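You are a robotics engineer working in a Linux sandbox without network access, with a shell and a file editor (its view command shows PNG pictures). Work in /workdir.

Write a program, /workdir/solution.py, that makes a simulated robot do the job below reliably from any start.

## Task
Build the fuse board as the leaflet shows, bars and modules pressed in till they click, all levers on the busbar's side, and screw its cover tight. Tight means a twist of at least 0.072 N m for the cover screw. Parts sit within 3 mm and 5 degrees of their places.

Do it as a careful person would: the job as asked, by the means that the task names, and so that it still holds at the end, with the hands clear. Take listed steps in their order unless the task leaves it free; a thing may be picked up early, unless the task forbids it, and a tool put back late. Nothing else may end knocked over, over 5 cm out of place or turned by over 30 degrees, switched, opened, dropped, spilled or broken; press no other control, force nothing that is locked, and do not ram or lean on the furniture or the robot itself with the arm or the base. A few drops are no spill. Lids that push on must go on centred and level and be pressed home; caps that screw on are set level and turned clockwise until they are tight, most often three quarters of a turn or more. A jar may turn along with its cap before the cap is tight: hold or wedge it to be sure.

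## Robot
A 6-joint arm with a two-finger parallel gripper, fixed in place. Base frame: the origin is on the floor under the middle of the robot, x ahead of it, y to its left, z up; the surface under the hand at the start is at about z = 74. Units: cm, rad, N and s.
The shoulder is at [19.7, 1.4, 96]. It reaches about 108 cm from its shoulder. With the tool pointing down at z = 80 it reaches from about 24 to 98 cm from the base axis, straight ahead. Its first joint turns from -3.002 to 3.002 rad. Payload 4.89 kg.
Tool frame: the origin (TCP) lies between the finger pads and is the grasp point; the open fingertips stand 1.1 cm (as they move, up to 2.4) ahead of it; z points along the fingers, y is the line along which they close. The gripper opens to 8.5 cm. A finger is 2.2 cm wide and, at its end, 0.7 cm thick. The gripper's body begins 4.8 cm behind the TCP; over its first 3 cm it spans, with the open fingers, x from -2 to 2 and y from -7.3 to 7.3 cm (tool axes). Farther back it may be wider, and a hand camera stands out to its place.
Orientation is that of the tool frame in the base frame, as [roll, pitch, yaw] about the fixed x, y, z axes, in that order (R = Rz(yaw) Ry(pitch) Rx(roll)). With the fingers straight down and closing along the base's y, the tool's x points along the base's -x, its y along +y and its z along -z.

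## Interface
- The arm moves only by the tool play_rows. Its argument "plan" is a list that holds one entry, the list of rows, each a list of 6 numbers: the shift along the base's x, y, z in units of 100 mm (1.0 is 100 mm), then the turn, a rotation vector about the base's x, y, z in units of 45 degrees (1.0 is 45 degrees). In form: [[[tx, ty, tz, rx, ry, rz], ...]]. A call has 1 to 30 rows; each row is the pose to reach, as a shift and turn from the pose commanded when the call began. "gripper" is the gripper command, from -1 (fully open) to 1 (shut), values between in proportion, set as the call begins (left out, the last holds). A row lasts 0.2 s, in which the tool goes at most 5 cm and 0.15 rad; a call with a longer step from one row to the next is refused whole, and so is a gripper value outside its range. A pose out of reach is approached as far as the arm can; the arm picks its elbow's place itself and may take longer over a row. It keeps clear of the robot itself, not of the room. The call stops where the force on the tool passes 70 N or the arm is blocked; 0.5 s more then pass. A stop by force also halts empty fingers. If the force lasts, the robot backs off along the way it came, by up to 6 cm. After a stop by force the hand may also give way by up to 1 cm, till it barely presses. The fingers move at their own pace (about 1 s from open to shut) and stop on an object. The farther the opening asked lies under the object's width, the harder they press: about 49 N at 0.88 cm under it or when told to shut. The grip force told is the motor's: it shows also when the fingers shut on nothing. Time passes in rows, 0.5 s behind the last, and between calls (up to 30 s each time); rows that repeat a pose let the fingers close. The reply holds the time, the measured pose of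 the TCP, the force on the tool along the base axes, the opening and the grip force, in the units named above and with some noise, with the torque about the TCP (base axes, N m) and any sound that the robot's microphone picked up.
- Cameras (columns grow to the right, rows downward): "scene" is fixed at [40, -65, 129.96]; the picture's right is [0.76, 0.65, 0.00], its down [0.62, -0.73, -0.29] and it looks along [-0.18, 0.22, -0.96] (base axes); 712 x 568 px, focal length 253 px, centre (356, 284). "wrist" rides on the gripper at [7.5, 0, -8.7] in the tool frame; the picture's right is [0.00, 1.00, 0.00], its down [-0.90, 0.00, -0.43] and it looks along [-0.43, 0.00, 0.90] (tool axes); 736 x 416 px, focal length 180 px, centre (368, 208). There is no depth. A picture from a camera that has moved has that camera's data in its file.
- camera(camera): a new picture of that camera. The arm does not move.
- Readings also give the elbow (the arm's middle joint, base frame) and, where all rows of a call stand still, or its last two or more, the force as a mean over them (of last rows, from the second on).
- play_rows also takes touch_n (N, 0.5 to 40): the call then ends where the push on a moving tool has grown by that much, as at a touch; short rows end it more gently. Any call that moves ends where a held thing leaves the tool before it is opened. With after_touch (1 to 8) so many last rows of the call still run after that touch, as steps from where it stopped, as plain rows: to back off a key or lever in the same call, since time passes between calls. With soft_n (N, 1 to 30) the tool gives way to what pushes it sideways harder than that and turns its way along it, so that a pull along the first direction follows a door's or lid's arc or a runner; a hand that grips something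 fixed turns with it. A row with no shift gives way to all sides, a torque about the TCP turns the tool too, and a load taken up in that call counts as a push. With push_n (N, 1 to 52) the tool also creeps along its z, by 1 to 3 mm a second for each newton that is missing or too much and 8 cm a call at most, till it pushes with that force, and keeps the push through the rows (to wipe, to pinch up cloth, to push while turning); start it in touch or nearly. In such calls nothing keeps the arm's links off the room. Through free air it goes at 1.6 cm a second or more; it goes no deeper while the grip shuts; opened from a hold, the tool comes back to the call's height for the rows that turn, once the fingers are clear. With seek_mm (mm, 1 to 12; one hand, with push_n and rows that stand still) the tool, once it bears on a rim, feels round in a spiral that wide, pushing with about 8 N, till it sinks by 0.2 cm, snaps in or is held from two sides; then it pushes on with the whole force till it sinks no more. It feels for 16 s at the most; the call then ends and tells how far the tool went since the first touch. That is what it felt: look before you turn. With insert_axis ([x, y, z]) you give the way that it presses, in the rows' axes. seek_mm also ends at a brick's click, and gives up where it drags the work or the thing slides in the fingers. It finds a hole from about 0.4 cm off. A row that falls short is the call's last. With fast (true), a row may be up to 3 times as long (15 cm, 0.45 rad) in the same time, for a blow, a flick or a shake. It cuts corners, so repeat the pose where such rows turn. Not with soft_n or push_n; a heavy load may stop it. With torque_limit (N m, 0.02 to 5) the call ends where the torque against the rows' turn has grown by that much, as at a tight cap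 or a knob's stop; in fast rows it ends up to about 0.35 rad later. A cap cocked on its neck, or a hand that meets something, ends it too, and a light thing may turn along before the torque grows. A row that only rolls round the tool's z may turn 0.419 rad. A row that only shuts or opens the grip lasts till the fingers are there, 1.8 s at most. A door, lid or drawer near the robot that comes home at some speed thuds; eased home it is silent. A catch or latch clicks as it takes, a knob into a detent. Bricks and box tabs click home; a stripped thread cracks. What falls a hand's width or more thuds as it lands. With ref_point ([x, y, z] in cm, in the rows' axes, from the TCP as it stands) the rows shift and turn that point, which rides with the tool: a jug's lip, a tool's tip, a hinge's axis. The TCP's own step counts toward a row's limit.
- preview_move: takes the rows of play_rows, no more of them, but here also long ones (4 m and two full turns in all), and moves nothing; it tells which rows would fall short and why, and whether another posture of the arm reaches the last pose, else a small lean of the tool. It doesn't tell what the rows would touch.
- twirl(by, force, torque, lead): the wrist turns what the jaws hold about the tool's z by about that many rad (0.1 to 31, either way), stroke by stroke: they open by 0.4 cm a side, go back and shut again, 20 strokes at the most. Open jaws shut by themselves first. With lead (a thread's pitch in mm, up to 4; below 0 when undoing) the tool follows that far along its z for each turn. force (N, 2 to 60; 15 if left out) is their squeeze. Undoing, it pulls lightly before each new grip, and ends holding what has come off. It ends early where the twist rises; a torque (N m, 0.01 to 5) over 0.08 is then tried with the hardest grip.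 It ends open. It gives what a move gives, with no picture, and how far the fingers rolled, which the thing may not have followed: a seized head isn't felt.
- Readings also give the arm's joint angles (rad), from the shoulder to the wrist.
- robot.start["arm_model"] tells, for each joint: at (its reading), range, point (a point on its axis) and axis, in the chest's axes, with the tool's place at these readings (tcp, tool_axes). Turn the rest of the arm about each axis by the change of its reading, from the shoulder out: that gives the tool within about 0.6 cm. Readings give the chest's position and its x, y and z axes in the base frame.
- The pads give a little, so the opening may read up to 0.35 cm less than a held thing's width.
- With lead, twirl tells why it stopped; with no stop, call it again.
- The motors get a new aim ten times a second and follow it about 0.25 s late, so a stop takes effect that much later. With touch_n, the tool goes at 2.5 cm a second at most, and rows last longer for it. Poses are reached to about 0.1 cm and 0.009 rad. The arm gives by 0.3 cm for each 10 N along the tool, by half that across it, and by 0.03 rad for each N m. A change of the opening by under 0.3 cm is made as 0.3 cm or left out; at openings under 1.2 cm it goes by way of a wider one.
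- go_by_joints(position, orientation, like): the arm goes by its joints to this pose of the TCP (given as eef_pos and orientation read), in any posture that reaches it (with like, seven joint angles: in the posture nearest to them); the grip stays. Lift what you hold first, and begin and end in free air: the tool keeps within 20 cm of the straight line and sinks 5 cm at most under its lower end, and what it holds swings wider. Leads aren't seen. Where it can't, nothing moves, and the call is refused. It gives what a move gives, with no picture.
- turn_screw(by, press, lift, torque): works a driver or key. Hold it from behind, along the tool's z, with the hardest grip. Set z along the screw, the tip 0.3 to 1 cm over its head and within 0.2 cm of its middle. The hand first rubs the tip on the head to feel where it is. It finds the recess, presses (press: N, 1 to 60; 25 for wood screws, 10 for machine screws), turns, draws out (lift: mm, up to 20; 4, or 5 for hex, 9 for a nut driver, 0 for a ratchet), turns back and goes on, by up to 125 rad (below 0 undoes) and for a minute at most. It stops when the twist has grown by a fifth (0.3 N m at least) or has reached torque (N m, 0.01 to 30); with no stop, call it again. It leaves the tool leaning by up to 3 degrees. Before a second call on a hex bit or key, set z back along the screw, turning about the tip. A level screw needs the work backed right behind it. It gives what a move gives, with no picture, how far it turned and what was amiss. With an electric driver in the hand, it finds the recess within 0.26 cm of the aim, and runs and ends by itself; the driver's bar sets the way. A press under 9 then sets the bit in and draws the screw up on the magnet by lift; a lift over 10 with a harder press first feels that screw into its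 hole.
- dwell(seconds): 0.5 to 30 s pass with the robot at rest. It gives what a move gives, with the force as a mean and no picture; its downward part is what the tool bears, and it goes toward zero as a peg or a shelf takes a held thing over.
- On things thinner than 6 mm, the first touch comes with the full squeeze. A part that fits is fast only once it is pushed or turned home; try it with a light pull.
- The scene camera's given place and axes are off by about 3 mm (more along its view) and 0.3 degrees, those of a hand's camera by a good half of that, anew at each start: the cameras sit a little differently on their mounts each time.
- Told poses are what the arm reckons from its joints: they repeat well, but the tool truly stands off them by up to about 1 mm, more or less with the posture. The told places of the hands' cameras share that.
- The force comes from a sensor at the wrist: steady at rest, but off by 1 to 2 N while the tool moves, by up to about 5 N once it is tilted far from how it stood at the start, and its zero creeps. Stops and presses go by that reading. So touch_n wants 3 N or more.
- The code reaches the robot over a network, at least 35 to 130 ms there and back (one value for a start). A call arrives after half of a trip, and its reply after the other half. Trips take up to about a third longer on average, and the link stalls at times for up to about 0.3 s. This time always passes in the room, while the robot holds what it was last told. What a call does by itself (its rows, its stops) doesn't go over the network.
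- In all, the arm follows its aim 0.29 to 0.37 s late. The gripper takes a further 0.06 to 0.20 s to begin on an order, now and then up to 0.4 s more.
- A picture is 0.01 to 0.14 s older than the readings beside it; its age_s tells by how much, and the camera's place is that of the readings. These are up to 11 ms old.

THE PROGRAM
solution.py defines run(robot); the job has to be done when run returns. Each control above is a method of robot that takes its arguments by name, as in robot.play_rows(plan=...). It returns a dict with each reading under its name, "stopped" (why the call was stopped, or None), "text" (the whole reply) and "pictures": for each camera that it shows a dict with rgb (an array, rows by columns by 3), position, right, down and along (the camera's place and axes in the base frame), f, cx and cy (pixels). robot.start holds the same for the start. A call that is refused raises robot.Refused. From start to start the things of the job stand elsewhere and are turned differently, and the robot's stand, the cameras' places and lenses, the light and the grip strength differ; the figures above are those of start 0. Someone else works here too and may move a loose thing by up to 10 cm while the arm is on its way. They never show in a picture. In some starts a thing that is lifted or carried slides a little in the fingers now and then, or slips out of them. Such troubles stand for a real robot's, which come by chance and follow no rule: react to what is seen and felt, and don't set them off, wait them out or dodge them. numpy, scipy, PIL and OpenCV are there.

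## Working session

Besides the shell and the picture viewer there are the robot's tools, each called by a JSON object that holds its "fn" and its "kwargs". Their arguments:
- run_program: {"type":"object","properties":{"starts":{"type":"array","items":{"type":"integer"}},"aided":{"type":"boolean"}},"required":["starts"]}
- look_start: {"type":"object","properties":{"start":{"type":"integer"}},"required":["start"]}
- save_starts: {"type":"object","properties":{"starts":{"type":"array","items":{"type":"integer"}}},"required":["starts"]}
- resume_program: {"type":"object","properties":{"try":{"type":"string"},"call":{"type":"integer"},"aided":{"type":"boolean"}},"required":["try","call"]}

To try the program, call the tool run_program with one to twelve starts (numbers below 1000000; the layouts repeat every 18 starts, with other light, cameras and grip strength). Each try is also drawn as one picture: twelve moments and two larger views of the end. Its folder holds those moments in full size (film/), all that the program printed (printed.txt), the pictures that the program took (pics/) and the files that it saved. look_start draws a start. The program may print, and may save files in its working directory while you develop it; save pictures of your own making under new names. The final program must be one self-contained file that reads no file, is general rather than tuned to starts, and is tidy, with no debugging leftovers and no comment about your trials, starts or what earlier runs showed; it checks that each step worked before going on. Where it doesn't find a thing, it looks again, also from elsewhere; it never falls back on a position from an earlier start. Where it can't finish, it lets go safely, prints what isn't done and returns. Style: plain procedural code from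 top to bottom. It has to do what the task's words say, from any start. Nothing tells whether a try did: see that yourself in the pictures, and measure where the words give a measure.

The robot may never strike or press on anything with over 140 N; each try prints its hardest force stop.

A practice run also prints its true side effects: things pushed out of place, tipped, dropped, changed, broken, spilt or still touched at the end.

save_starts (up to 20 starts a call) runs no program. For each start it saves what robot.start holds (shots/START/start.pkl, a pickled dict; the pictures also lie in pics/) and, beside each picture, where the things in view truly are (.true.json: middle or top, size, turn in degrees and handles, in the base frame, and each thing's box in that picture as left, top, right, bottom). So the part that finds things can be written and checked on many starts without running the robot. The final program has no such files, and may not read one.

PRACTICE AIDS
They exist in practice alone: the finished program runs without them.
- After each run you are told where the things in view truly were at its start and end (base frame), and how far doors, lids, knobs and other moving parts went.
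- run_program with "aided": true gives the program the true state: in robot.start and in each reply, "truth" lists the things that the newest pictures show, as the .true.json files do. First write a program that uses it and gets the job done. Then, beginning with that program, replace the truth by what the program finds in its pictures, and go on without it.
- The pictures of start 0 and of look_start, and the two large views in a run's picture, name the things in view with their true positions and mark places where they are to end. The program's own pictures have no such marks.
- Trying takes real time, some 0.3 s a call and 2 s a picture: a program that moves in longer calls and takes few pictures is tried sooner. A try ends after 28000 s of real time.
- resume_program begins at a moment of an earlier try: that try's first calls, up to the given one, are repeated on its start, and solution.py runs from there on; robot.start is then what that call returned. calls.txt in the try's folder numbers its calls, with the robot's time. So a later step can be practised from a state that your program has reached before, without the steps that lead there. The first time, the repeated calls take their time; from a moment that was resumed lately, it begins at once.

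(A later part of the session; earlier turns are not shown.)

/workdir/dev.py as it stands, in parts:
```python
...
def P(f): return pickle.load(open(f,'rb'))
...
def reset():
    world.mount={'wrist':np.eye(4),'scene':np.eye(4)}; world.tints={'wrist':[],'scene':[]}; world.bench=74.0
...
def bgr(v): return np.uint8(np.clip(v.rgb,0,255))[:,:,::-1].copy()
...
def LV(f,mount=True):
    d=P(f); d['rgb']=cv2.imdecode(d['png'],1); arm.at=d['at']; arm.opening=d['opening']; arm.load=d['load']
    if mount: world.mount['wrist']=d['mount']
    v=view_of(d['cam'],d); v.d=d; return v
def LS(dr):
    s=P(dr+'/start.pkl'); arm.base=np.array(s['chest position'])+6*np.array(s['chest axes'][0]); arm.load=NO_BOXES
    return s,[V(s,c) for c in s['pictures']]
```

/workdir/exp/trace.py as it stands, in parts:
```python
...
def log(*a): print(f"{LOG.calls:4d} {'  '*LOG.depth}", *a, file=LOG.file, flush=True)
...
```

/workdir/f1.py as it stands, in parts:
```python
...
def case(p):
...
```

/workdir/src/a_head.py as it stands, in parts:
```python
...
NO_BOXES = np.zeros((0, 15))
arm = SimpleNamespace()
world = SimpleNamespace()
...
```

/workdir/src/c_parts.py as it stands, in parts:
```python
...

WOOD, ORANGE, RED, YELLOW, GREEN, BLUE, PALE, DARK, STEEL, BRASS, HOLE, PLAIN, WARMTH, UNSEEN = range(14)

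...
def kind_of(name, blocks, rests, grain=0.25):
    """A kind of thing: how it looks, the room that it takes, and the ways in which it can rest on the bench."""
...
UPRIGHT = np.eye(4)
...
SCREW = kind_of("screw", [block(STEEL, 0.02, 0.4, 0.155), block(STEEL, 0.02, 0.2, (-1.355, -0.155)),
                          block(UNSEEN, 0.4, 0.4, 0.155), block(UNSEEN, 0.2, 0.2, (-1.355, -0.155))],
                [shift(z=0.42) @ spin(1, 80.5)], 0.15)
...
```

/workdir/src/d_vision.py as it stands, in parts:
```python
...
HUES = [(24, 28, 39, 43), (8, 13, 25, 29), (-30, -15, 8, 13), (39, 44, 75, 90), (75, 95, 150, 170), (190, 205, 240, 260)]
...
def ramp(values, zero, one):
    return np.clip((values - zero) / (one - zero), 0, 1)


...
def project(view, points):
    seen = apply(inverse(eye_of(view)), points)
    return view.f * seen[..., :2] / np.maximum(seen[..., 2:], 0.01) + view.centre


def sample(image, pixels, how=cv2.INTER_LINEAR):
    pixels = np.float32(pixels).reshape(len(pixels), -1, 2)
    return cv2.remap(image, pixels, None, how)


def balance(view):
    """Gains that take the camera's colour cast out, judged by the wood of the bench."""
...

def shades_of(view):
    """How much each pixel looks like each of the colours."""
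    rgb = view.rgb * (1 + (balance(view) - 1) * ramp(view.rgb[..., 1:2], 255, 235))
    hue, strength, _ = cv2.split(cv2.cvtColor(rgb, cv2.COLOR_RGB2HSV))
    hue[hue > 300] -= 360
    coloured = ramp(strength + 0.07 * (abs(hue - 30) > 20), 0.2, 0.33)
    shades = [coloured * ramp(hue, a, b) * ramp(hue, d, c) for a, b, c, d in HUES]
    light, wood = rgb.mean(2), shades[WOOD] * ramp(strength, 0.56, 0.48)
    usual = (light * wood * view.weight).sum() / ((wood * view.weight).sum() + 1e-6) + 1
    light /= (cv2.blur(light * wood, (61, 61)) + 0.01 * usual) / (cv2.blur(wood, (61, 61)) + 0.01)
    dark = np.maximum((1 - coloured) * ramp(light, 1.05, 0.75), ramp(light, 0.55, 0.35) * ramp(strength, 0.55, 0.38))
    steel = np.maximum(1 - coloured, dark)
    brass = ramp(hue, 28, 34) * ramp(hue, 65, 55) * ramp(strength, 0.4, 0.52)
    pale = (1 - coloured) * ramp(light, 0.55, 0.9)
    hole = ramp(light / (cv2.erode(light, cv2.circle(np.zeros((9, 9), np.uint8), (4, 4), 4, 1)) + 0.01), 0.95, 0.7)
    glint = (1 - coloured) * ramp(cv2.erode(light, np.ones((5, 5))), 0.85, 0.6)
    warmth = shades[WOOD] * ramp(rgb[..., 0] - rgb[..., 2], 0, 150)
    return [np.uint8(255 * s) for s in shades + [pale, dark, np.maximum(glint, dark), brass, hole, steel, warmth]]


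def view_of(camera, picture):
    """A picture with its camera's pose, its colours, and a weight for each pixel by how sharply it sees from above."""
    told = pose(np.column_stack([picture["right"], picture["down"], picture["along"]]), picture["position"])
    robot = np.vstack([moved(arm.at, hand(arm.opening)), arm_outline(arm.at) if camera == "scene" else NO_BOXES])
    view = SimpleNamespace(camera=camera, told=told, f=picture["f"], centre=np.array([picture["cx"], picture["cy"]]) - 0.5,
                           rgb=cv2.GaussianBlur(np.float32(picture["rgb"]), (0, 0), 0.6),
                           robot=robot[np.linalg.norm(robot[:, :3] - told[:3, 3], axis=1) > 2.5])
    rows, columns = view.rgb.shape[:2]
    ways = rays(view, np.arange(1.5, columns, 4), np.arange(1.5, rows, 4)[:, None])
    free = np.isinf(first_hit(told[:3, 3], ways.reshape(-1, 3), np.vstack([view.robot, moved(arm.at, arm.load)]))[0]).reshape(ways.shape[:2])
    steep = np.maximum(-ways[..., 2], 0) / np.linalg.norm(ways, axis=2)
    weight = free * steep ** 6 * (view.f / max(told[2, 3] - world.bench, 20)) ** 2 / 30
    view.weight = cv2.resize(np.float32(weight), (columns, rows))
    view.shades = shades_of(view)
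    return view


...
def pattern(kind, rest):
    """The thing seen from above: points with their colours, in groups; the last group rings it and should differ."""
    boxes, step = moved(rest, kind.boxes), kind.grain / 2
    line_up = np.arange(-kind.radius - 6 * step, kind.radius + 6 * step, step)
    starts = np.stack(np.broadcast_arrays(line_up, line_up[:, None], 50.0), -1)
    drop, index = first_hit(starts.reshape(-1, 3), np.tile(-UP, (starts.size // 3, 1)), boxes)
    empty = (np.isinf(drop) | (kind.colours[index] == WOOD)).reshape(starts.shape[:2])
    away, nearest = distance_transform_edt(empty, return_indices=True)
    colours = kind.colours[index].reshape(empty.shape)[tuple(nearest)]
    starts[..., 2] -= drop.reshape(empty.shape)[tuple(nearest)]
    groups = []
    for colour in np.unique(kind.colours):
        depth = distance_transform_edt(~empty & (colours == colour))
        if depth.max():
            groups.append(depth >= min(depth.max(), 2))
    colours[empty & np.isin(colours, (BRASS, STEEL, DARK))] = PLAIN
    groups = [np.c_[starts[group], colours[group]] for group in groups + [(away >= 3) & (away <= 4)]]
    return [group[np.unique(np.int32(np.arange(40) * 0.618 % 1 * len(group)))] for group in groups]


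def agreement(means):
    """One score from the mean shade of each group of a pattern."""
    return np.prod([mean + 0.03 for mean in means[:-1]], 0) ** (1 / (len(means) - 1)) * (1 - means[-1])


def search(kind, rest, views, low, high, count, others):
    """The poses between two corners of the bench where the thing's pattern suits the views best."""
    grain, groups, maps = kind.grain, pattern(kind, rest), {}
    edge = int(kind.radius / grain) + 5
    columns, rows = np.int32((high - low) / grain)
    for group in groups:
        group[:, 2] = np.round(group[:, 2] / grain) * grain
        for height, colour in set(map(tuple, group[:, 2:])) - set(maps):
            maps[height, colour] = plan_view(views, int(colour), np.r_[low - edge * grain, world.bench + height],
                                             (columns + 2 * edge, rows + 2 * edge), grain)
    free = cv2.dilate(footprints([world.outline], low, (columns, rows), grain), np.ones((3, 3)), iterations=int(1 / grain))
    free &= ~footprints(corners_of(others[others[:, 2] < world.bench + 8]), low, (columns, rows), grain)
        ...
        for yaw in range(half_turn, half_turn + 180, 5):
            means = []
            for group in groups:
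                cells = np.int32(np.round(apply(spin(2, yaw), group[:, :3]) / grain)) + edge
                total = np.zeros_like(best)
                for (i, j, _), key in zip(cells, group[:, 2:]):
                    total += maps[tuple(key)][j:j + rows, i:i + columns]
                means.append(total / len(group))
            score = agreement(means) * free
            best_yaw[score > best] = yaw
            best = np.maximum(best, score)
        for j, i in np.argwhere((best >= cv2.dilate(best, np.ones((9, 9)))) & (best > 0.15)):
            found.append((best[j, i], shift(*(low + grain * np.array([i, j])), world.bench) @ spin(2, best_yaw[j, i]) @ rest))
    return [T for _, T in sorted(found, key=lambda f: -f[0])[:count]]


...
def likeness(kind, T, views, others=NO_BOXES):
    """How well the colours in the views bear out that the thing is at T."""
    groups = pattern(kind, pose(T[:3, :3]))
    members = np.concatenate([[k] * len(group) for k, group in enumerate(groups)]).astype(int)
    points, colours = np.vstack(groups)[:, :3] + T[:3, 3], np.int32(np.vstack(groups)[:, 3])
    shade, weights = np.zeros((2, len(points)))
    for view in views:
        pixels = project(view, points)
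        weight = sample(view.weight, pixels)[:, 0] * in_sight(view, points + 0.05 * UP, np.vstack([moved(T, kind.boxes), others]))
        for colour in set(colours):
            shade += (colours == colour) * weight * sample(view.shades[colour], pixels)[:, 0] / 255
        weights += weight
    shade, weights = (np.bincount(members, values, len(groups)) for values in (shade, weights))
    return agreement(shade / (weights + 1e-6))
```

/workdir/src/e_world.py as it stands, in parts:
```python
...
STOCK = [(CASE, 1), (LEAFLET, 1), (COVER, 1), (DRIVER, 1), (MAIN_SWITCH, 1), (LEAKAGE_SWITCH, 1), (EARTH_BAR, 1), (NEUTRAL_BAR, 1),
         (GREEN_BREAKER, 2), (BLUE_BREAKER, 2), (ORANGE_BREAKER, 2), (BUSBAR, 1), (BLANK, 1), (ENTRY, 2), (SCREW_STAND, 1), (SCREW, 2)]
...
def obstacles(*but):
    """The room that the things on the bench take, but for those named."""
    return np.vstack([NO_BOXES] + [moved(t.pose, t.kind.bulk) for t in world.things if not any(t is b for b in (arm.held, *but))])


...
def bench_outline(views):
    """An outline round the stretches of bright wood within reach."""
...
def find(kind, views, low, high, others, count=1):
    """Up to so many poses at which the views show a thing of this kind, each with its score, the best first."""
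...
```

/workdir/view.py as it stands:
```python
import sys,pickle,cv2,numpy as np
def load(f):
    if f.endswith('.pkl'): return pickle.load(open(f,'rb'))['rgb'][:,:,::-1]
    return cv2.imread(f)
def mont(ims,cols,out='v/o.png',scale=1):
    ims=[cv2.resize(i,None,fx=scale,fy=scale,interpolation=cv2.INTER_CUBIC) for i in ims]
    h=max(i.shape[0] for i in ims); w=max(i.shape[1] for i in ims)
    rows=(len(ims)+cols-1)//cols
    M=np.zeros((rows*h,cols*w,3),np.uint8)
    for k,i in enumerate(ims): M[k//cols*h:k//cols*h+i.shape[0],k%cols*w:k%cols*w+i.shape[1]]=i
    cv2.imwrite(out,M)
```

```bash
cd /workdir && for k in 42 43 44 45 46 47 48 49 50 51 52 53; do echo "== $k"; grep -E "find (screw|leaflet)" runs/025_start$k/log.txt | sed 's/np.float64//g' | grep -vE "screw \[\]" | awk '{$1=$1};1' | cut -c1-110 | tail -n +2| head -12 | paste -sd';' | sed 's/find //g; s/, 7[0-9]\.[0-9]\]/]/g'; grep -E "confirm" runs/025_start$k/log.txt | grep -v screw | cut -c1-50 | paste -sd';'; done
```

```text
== 42
40 leaflet [((0.55), [68.0, -60.9])];40 screwdriver [((0.46), [65.5, -19.5])];40 screw stand [((0.78), [67.1, -9.8])];40 screw [((0.33), [71.4, -2.7]), ((0.32), [49.4, -24.5])]

== 43
39 leaflet [((0.29), [75.7, -44.5])];39 screwdriver [((0.35), [66.2, -4.5])];39 screw stand [((0.6), [70.6, 7.8])];39 screw [((0.15), [36.8, -16.8]), ((0.13), [50.9, -2.9])];41 screw [((0.14), [35.4, -18.1])];87 screw [((0.16), [36.4, -97.4])];90 screw [((0.14), [34.6, -94.1])];90 screw [((0.12), [42.1, -11.5])];93 screw [((0.13), [42.1, -11.1])];93 screw [((0.09), [38.7, -15.0])];95 screw [((0.17), [40.2, -13.1])];175 screw [((0.32), [41.5, -11.9])]

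== 44
37 leaflet [((0.41), [65.6, -58.1])];37 screwdriver [((0.35), [70.3, -17.2])];37 screw stand [((0.46), [74.2, -2.9])];37 screw [((0.22), [58.7, -18.0]), ((0.09), [31.0, -98.6])];50 screw [((0.33), [58.8, -17.9])];53 screw [((0.15), [29.9, -96.5])];58 screw [((0.15), [32.6, -99.3])];60 screw [((0.19), [30.6, -97.2])];60 screw [((0.14), [26.4, -93.0])];62 screw [((0.17), [25.8, -92.4])];62 screw [((0.13), [24.0, -90.6])];64 screw [((0.18), [21.5, -88.3])]
  40    confirm green lever breaker True view 17 [;  42    confirm green lever breaker True view 18 [;  44    confirm blue lever breaker True view 19 [ ;  46    confirm orange lever breaker True view 20 ;  48    confirm busbar True view 21 [ 46.7 -34.   
== 45
37 leaflet [((0.55), [77.4, -55.8])];37 screwdriver [((0.37), [69.9, -14.6])];37 screw stand [((0.71), [74.3, -2.9])];37 screw [((0.29), [75.2, 5.8]), ((0.18), [58.6, -17.7])];40 screw [((0.52), [75.1, 5.8])];42 screw [((0.25), [58.6, -18.1])]

== 46
37 leaflet [((0.48), [73.9, -66.1])];37 screwdriver [((0.34), [69.7, -23.5])];37 screw stand [((0.81), [74.3, -9.8])];37 screw [((0.14), [65.1, -26.5]), ((0.11), [48.3, -26.3])];45 screw [((0.09), [64.9, -26.6])];49 screw [((0.12), [64.4, -27.4])];51 screw [((0.32), [65.3, -26.8])];53 screw [((0.15), [44.9, -29.8])];57 screw [((0.06), [59.3, -15.3])];59 screw [((0.17), [61.0, -13.3])];94 screw [((0.06), [28.8, -102.1])];96 screw [((0.26), [30.8, -104.2])]
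  39    confirm main switch True view 17 [ 41.97 -;  41    confirm green lever breaker True view 18 [;  43    confirm green lever breaker True view 19 [
== 47
40 leaflet [((0.48), [79.6, -54.4])];40 screwdriver [((0.24), [72.3, -13.1])];40 screw stand [((0.2), [77.7, 0.7])];40 screw [((0.19), [34.2, -78.1]), ((0.19), [32.5, -81.7])];43 screwdriver [((0.64), [72.5, -13.0])];57 screw [((0.16), [34.3, -78.2])];61 screw [((0.21), [33.6, -79.4])];63 screw [((0.14), [33.9, -78.9])];63 screw [((0.2), [33.7, -79.2])];65 screw [((0.16), [34.3, -78.1])];65 screw [((0.1), [31.4, -83.6])];103 screw [((0.06), [39.7, -99.6])]
  45    confirm green lever breaker True view 19 [;  47    confirm blue lever breaker True view 20 [ ;  49    confirm blue lever breaker True view 21 [ ;  51    confirm orange lever breaker True view 22 ;  53    confirm orange lever breaker True view 23 ;  55    confirm busbar True view 24 [ 49.49 -48.88
== 48
39 leaflet [((0.33), [78.0, -63.5])];39 screwdriver [((0.36), [67.6, -24.7])];39 screw stand [((0.51), [74.3, -9.8])];39 screw [((0.3), [55.4, -31.1]), ((0.17), [61.9, -33.6])];45 screw [((0.31), [55.3, -31.4])];47 screw [((0.43), [61.2, -32.9])]
  41    confirm green lever breaker True view 18 [;  43    confirm orange lever breaker True view 19 
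== 49
39 leaflet [((0.37), [82.3, -27.4])];39 screwdriver [((0.31), [85.2, 19.5])];39 screw stand [((0.6), [84.8, 29.0])];39 screw [((0.37), [79.5, 10.2]), ((0.3), [85.4, -59.3])];42 screw [((0.22), [85.8, -59.2])]

== 50
43 leaflet [((0.22), [75.5, -50.7])];43 screwdriver [((0.29), [69.3, -8.3])];43 screw stand [((0.35), [74.3, 4.4])];43 screw [((0.15), [21.5, -37.8]), ((0.13), [25.2, -35.5])];46 screwdriver [((0.48), [69.5, -8.1])];62 screw [((0.08), [20.1, -40.6])];66 screw [((0.11), [35.9, -33.8])];68 screw [((0.07), [33.1, -34.8])];68 screw [((0.1), [15.8, -43.4])];70 screw [((0.08), [17.4, -46.7])];70 screw [((0.06), [19.4, -41.1])];72 screw [((0.11), [19.0, -41.7])]
  48    confirm earth bar True view 20 [ 50.82 -53;  50    confirm green lever breaker True view 21 [;  52    confirm green lever breaker True view 22 [;  54    confirm blue lever breaker True view 23 [ ;  56    confirm orange lever breaker True view 24 ;  58    confirm orange lever breaker True view 25 ;  60    confirm cable entry True view 26 [61.27 -7
== 51
39 leaflet [((0.39), [85.0, -44.0])];39 screwdriver [((0.27), [69.9, -7.7])];39 screw stand [((0.48), [74.1, 4.1])];39 screw [((0.29), [77.1, -81.8]), ((0.24), [74.8, -84.1])];42 screwdriver [((0.61), [69.6, -8.2])];50 screw [((0.27), [77.7, -81.5])];52 screw [((0.22), [75.3, -84.0])]
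  44    confirm green lever breaker True view 19 [;  46    confirm blue lever breaker True view 20 [ ;  48    confirm orange lever breaker True view 21 
== 52
44 leaflet [((0.31), [69.0, -57.0])];44 screwdriver [((0.2), [62.1, -16.9])];44 screw stand [((0.31), [67.1, -2.9])];44 screw [((0.19), [49.8, -23.4]), ((0.1), [28.6, -33.9])];47 screwdriver [((0.42), [62.0, -17.0])];62 screw [((0.24), [50.7, -24.3])];64 screw [((0.47), [28.1, -36.2])]
  50    confirm main switch True view 21 [ 16.53 -;  52    confirm neutral bar True view 22 [ 26.12 -;  54    confirm green lever breaker True view 23 [;  56    confirm blue lever breaker True view 24 [ ;  58    confirm orange lever breaker True view 25 ;  60    confirm orange lever breaker True view 26 
== 53
40 leaflet [((0.45), [60.1, -62.7])];40 screwdriver [((0.32), [59.2, -22.6])];40 screw stand [((0.54), [63.6, -6.4])];40 screw [((0.17), [40.3, -29.8]), ((0.15), [41.4, -24.1])];47 screw [((0.45), [40.2, -29.5])];49 screw [((0.27), [41.3, -24.6])]
  42    confirm green lever breaker True view 18 [;  44    confirm blue lever breaker True view 19 [ 
```

```bash
cd /workdir && cat > t10.py <<'E'
from dev import *
import re
TS={}
for dr in sorted(glob.glob('runs/02[45]_*')):
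    k=int(dr[-2:])%18
    for f in glob.glob(dr+'/view_*'):
        for q in P(f)['truth'] or []:
            if 'screw' in q['name'] : TS.setdefault(k,{})[tuple(np.round(q['centre'][:2]))]=q['centre']
for k in sorted(TS): print(k,list(TS[k].values()))
ims=[]
for dr in sorted(glob.glob('runs/025_*')):
    L=[l for l in open(dr+'/log.txt') if 'confirm screw True' in l]
    reset(); LS(dr)
    for l in L:
        n=int(re.search(r'view (\d+)',l).group(1)); p=np.array(re.search(r'\[(.*?)\]',l).group(1).split(),float)
        d=P(f'{dr}/view_{n:03d}.pkl'); world.tints=d['tints']; v=LV(f'{dr}/view_{n:03d}.pkl'); u=np.int32(project(v,p))
        c=cv2.getRectSubPix(bgr(v),(56,56),tuple(map(float,u))); c=cv2.resize(c,None,fx=2.5,fy=2.5,interpolation=cv2.INTER_CUBIC)
        cv2.putText(c,f"{dr[-2:]} {p[0]:.0f},{p[1]:.0f}",(2,12),0,.4,(0,0,255)); ims.append(c)
mont(ims,8)
E
python t10.py
```

```text
7 [[72.2, 16.6, 74.3], [73.3, 2.3, 75.5]]
8 [[58.5, -18.4, 74.3], [65.9, -24.5, 74.3], [76.6, -9.5, 75.5], [74.2, -2.8, 74.6]]
11 [[71.3, -5.9, 74.3], [77.8, 0.7, 74.6], [80.1, -6.3, 75.5], [80.1, 7.2, 74.3]]
```

View /workdir/v/o.png

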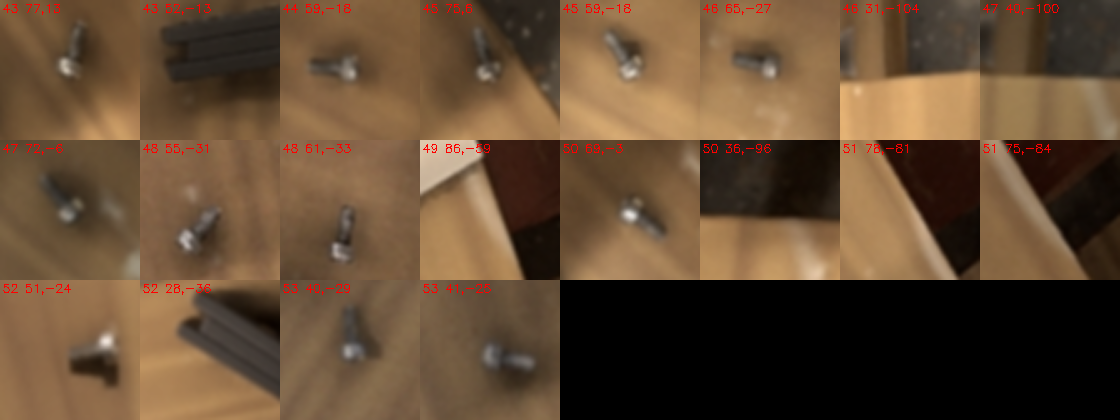

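```bash
cd /workdir && python - <<'E'
s=open('src/d_vision.py').read()
s=s.replace("line_up = np.arange(-kind.radius - 6 * step, kind.radius + 6 * step, step)","ring = max(3, round(0.42 / step) * (kind is SCREW))\n    line_up = np.arange(-kind.radius - (ring + 3) * step, kind.radius + (ring + 3) * step, step)")
s=s.replace("[(away >= 3) & (away <= 4)]","[(away >= ring) & (away <= ring + 1)]")
s=s.replace('''def agreement(means):
    """One score from the mean shade of each group of a pattern."""
    return np.prod([mean + 0.03 for mean in means[:-1]], 0) ** (1 / (len(means) - 1)) * (1 - means[-1])''','''def agreement(kind, means):
    """One score from the mean shade of each group of a pattern. A screw is told from an edge by the bare wood all round it."""
    return np.prod([mean + 0.03 for mean in means[:-1]], 0) ** (1 / (len(means) - 1)) * (1 - means[-1]) ** (4 if kind is SCREW else 1)''')
s=s.replace("agreement(means) * free","agreement(kind, means) * free").replace("agreement(shade /","agreement(kind, shade /")
s=s.replace("edge = int(kind.radius / grain) + 5","edge = int(kind.radius / grain) + 6")
open('src/d_vision.py','w').write(s)
E
cat >> dev.py <<'E'
NAMED={k.name:k for k,_ in STOCK}
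def LW(f):
    w=P(f); world.things=[SimpleNamespace(kind=NAMED[t[0]],pose=t[1],score=t[2] if len(t)>2 else 1) for t in w['things']]; world.case=world.things[0]
    world.outline=w['outline']; world.mount['wrist']=w['mount']; world.tints=w['tints']; world.bench=w['bench']; world.headroom=12.0; world.whim=0; world.dice=np.random.default_rng(0)
    if w.get('blocks'): world.case.kind=kind_of('case',w['blocks'],[UPRIGHT],0.5)
    arm.held=None; arm.load=NO_BOXES
    return w
E
cat > t11.py <<'E'
from dev import *
import re
ims=[]
for dr in sorted(glob.glob('runs/02[45]_*'))[int(sys.argv[1])::2]:
    reset(); s,vs=LS(dr); w=LW(dr+'/world.pkl')
    fs=sorted(glob.glob(dr+'/view_*')); n=[i for i,f in enumerate(fs) if len(P(f)['things'])>3]; fs=fs[:n[0]] if n else fs
    vs+=[LV(f,False) for f in fs]; arm.load=NO_BOXES
    world.outline=bench_outline(vs)
    world.things=[t for t in world.things if t.kind is not SCREW]
    r=find(SCREW,vs,world.outline.min(0)-3,world.outline.max(0)+3,obstacles(),4)
    print(dr[-2:],[(round(float(s),2),T[:2,3].round(1).tolist()) for s,T in r],flush=True)
    for k in range(4):
        c=np.zeros((90,90,3),np.uint8)
        if k<len(r):
            p=r[k][1][:3,3]; v=max(vs,key=lambda v:sample(v.weight,project(v,p[None]))[0,0])
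            c=cv2.resize(cv2.getRectSubPix(bgr(v),(30,30),tuple(map(float,project(v,p)))),None,fx=3,fy=3,interpolation=cv2.INTER_CUBIC); cv2.putText(c,f"{dr[-2:]} {r[k][0]:.2f}",(2,12),0,.4,(0,0,255))
        ims.append(c)
pickle.dump(ims,open(f'v/ims{sys.argv[1]}.pkl','wb'))
E
export OMP_NUM_THREADS=1 OPENBLAS_NUM_THREADS=1; python t11.py 0 & python t11.py 1; wait; python -c "
from view import *
mont(pickle.load(open('v/ims0.pkl','rb'))+pickle.load(open('v/ims1.pkl','rb')),12)"
```

```text
37 [(0.54, [61.3, -7.7]), (0.43, [88.6, 10.9]), (0.1, [35.4, -94.4]), (0.09, [43.6, -102.6])]
36 [(0.33, [79.7, 0.7]), (0.33, [58.2, -20.9]), (0.13, [17.6, -61.3]), (0.11, [18.5, -63.2])]
38 [(0.27, [69.1, -12.5]), (0.21, [75.2, -16.2]), (0.13, [68.8, -11.2]), (0.07, [32.6, -56.3])]
39 [(0.07, [93.5, -5.0])]
41 [(0.44, [48.0, -33.1]), (0.39, [58.6, -31.4])]
40 [(0.26, [65.1, -15.5]), (0.12, [62.8, -10.2])]
42 [(0.35, [71.6, -2.5]), (0.28, [49.3, -24.7]), (0.07, [80.2, 1.6]), (0.05, [68.7, -17.1])]
43 [(0.29, [71.6, 16.8]), (0.25, [76.4, 12.6]), (0.1, [73.4, -78.4]), (0.06, [71.2, -80.7])]
45 [(0.35, [58.6, -17.8]), (0.23, [75.2, 5.7]), (0.07, [38.6, -104.6])]
44 [(0.27, [58.7, -18.0]), (0.19, [66.2, -24.8]), (0.13, [30.3, 50.8]), (0.05, [29.6, 55.9])]
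47 [(0.15, [71.4, -5.6]), (0.1, [79.8, 6.9]), (0.07, [32.2, -82.2]), (0.06, [93.4, 10.3])]
46 [(0.33, [65.3, -26.8]), (0.21, [86.9, -5.8])]
49 [(0.35, [79.5, 10.3]), (0.25, [81.7, 22.7]), (0.21, [85.4, -59.3]), (0.08, [22.4, -39.5])]
48 [(0.34, [56.5, -31.6]), (0.26, [62.2, -33.6]), (0.11, [9.8, -75.5]), (0.06, [45.0, -103.5])]
51 [(0.26, [78.0, 14.5]), (0.21, [66.7, 2.7]), (0.2, [77.0, -81.9]), (0.17, [74.8, -84.1])]
50 [(0.19, [69.4, -2.6]), (0.17, [76.3, 12.3]), (0.07, [29.5, -90.8]), (0.06, [27.0, -88.1])]
53 [(0.3, [40.2, -29.2]), (0.17, [41.1, -23.3])]
52 [(0.3, [50.0, -23.2]), (0.19, [58.4, -17.6]), (0.1, [23.3, -46.0]), (0.1, [18.5, -51.2])]
```

View /workdir/v/o.png

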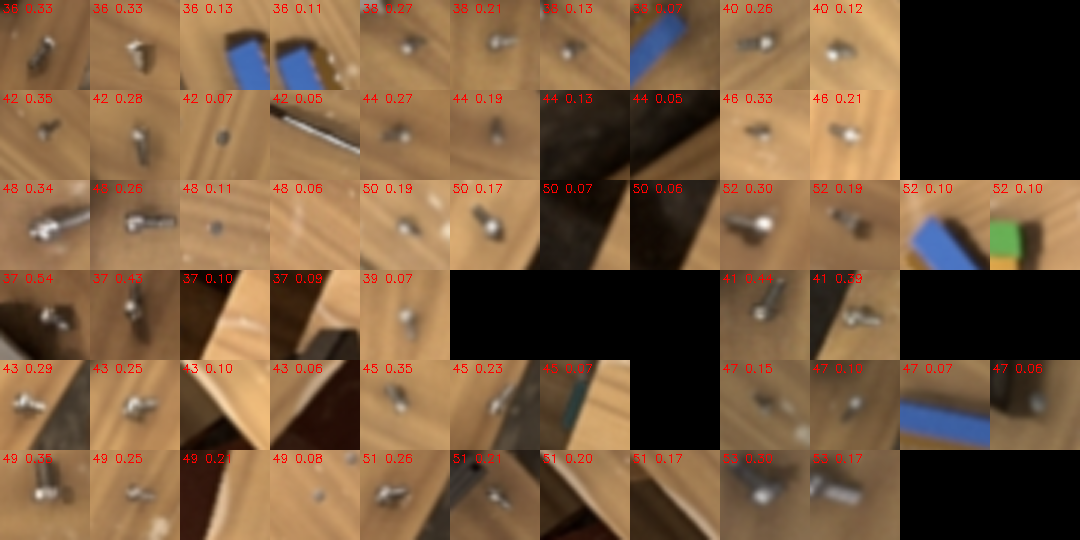

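```bash
cd /workdir && python - <<'E'
s=open('src/c_parts.py').read()
s=s.replace("HOLE, PLAIN, WARMTH, UNSEEN = range(14)","HOLE, PLAIN, NOT_WOOD, WARMTH, UNSEEN = range(15)")
open('src/c_parts.py','w').write(s)
s=open('src/d_vision.py').read()
a=s.index('def shades_of'); b=s.index('def view_of')
s=s[:a]+'''def shades_of(view):
    """How much each pixel looks like each of the colours."""
    rgb = view.rgb * (1 + (balance(view) - 1) * ramp(view.rgb[..., 1:2], 255, 235))
    hue, strength, _ = cv2.split(cv2.cvtColor(rgb, cv2.COLOR_RGB2HSV))
    hue[hue > 300] -= 360
    coloured = ramp(strength + 0.07 * (abs(hue - 30) > 20), 0.2, 0.33)
    shades = [coloured * ramp(hue, a, b) * ramp(hue, d, c) for a, b, c, d in HUES]
    wood, warmth = shades[WOOD] * ramp(strength, 0.56, 0.48), rgb[..., 0] - rgb[..., 2]

    def against_wood(image, width):
        usual = (image * wood * view.weight).sum() / ((wood * view.weight).sum() + 1e-6) + 0.01
        return image * (cv2.blur(wood, (width, width)) + 0.01) / (cv2.blur(image * wood, (width, width)) + 0.01 * usual)

    light = against_wood(rgb.mean(2), 61)
    pale = (1 - coloured) * ramp(light, 0.55, 0.9)
    dark = np.maximum((1 - coloured) * ramp(light, 1.05, 0.75), ramp(light, 0.55, 0.35) * ramp(strength, 0.55, 0.38))
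    steel = ramp(against_wood(warmth, 21), 0.85, 0.5) * ramp(against_wood(strength, 21), 0.97, 0.8)
    brass = ramp(hue, 28, 34) * ramp(hue, 65, 55) * ramp(strength, 0.4, 0.52)
    hole = ramp(light / (cv2.erode(light, cv2.circle(np.zeros((9, 9), np.uint8), (4, 4), 4, 1)) + 0.01), 0.95, 0.7)
    not_wood = 1 - ramp(strength, 0.17, 0.27) * ramp(abs(hue - 32), 14, 9) * ramp(light, 0.3, 0.45)
    shades += [pale, dark, steel, brass, hole, np.maximum(1 - coloured, dark), not_wood, shades[WOOD] * ramp(warmth, 0, 150)]
    return [np.uint8(255 * shade) for shade in shades]


'''+s[b:]
s=s.replace("colours[empty & np.isin(colours, (BRASS, STEEL, DARK))] = PLAIN","colours[empty & np.isin(colours, (BRASS, STEEL, DARK))] = NOT_WOOD if kind is SCREW else PLAIN")
open('src/d_vision.py','w').write(s)
E
cat >> t11.py <<'E'
E
sed -i 's/^    for k in range(4):/    D=[t for t in world.things if t.kind is DRIVER][0]; q=find(DRIVER,vs,world.outline.min(0)-3,world.outline.max(0)+3,obstacles(D),2); print("      driver",round(D.score,2),[(round(float(s),2),round(float(distance(T,D.pose)),1)) for s,T in q])\n    for k in range(4):/' t11.py
export OMP_NUM_THREADS=1 OPENBLAS_NUM_THREADS=1; python t11.py 0 > v/a.txt & python t11.py 1 > v/b.txt; wait; cat v/a.txt v/b.txt | paste - -
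```

```text
36 [(0.7, [79.7, 0.7]), (0.59, [58.2, -20.9]), (0.23, [24.9, -56.3]), (0.21, [73.3, -10.8])]	      driver 1 [(0.35, 0.1)]
38 [(0.43, [69.1, -12.5]), (0.32, [75.2, -16.0]), (0.27, [68.9, -11.2]), (0.23, [24.6, -49.2])]	      driver 1 [(0.33, 0.0)]
40 [(0.47, [65.1, -15.5]), (0.25, [62.7, -11.3]), (0.24, [74.1, -2.7]), (0.19, [92.8, 10.0])]	      driver 1 [(0.22, 0.0)]
42 [(0.53, [71.6, -2.6]), (0.44, [49.3, -24.7]), (0.31, [63.4, -13.0]), (0.28, [13.7, -61.2])]	      driver 0.46 [(0.48, 0.0)]
44 [(0.45, [58.8, -18.0]), (0.35, [66.2, -24.8]), (0.21, [8.4, 75.6]), (0.17, [76.4, -25.7])]	      driver 0.35 [(0.4, 0.0)]
46 [(0.47, [86.9, -5.8]), (0.44, [65.3, -26.7]), (0.29, [21.2, -59.9]), (0.26, [69.7, -13.9])]	      driver 0.34 [(0.39, 0.0)]
48 [(0.56, [56.5, -31.6]), (0.45, [62.2, -33.6]), (0.26, [21.0, -60.9]), (0.26, [9.8, -75.5])]	      driver 0.36 [(0.34, 0.0)]
50 [(0.4, [76.4, 12.3]), (0.32, [69.4, -2.6]), (0.14, [87.3, 15.7]), (0.1, [89.5, 13.7])]	      driver 0.29 [(0.32, 0.2)]
52 [(0.4, [58.4, -17.6]), (0.35, [50.0, -23.2]), (0.12, [5.0, -71.1]), (0.1, [3.0, -68.8])]	      driver 0.2 [(0.27, 0.1)]
37 [(0.64, [88.6, 10.9]), (0.44, [61.8, -6.6]), (0.26, [70.7, 0.8]), (0.19, [49.7, -102.0])]	      driver 1 [(0.39, 0.0)]
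39 [(0.36, [95.9, -0.7]), (0.27, [93.5, -5.0]), (0.05, [106.1, -2.5])]	      driver 1 [(0.23, 0.0)]
41 [(0.6, [58.6, -31.4]), (0.21, [48.0, -33.0]), (0.19, [59.9, -16.6]), (0.18, [76.9, -1.9])]	      driver 1 [(0.45, 0.0)]
43 [(0.62, [76.5, 12.8]), (0.54, [71.6, 16.8]), (0.26, [72.7, -15.1]), (0.19, [66.1, 3.4])]	      driver 0.35 [(0.31, 0.0)]
45 [(0.47, [58.7, -18.2]), (0.38, [75.1, 5.9]), (0.18, [69.7, -7.2]), (0.18, [87.4, 9.0])]	      driver 0.37 [(0.42, 0.0)]
47 [(0.36, [80.6, 7.4]), (0.29, [71.4, -5.6]), (0.15, [91.2, 12.5]), (0.14, [93.4, 10.2])]	      driver 0.24 [(0.33, 0.2)]
49 [(0.53, [81.8, 22.7]), (0.48, [79.5, 10.3]), (0.22, [109.0, -9.9]), (0.14, [22.4, -39.5])]	      driver 0.31 [(0.33, 0.0)]
51 [(0.48, [78.7, 14.2]), (0.45, [66.7, 2.7]), (0.32, [70.5, 0.7]), (0.17, [21.5, -45.9])]	      driver 0.27 [(0.29, 0.6)]
53 [(0.44, [41.1, -23.5]), (0.38, [40.2, -29.2]), (0.18, [76.4, 4.7]), (0.16, [59.8, -9.6])]	      driver 0.32 [(0.36, 0.0)]
```

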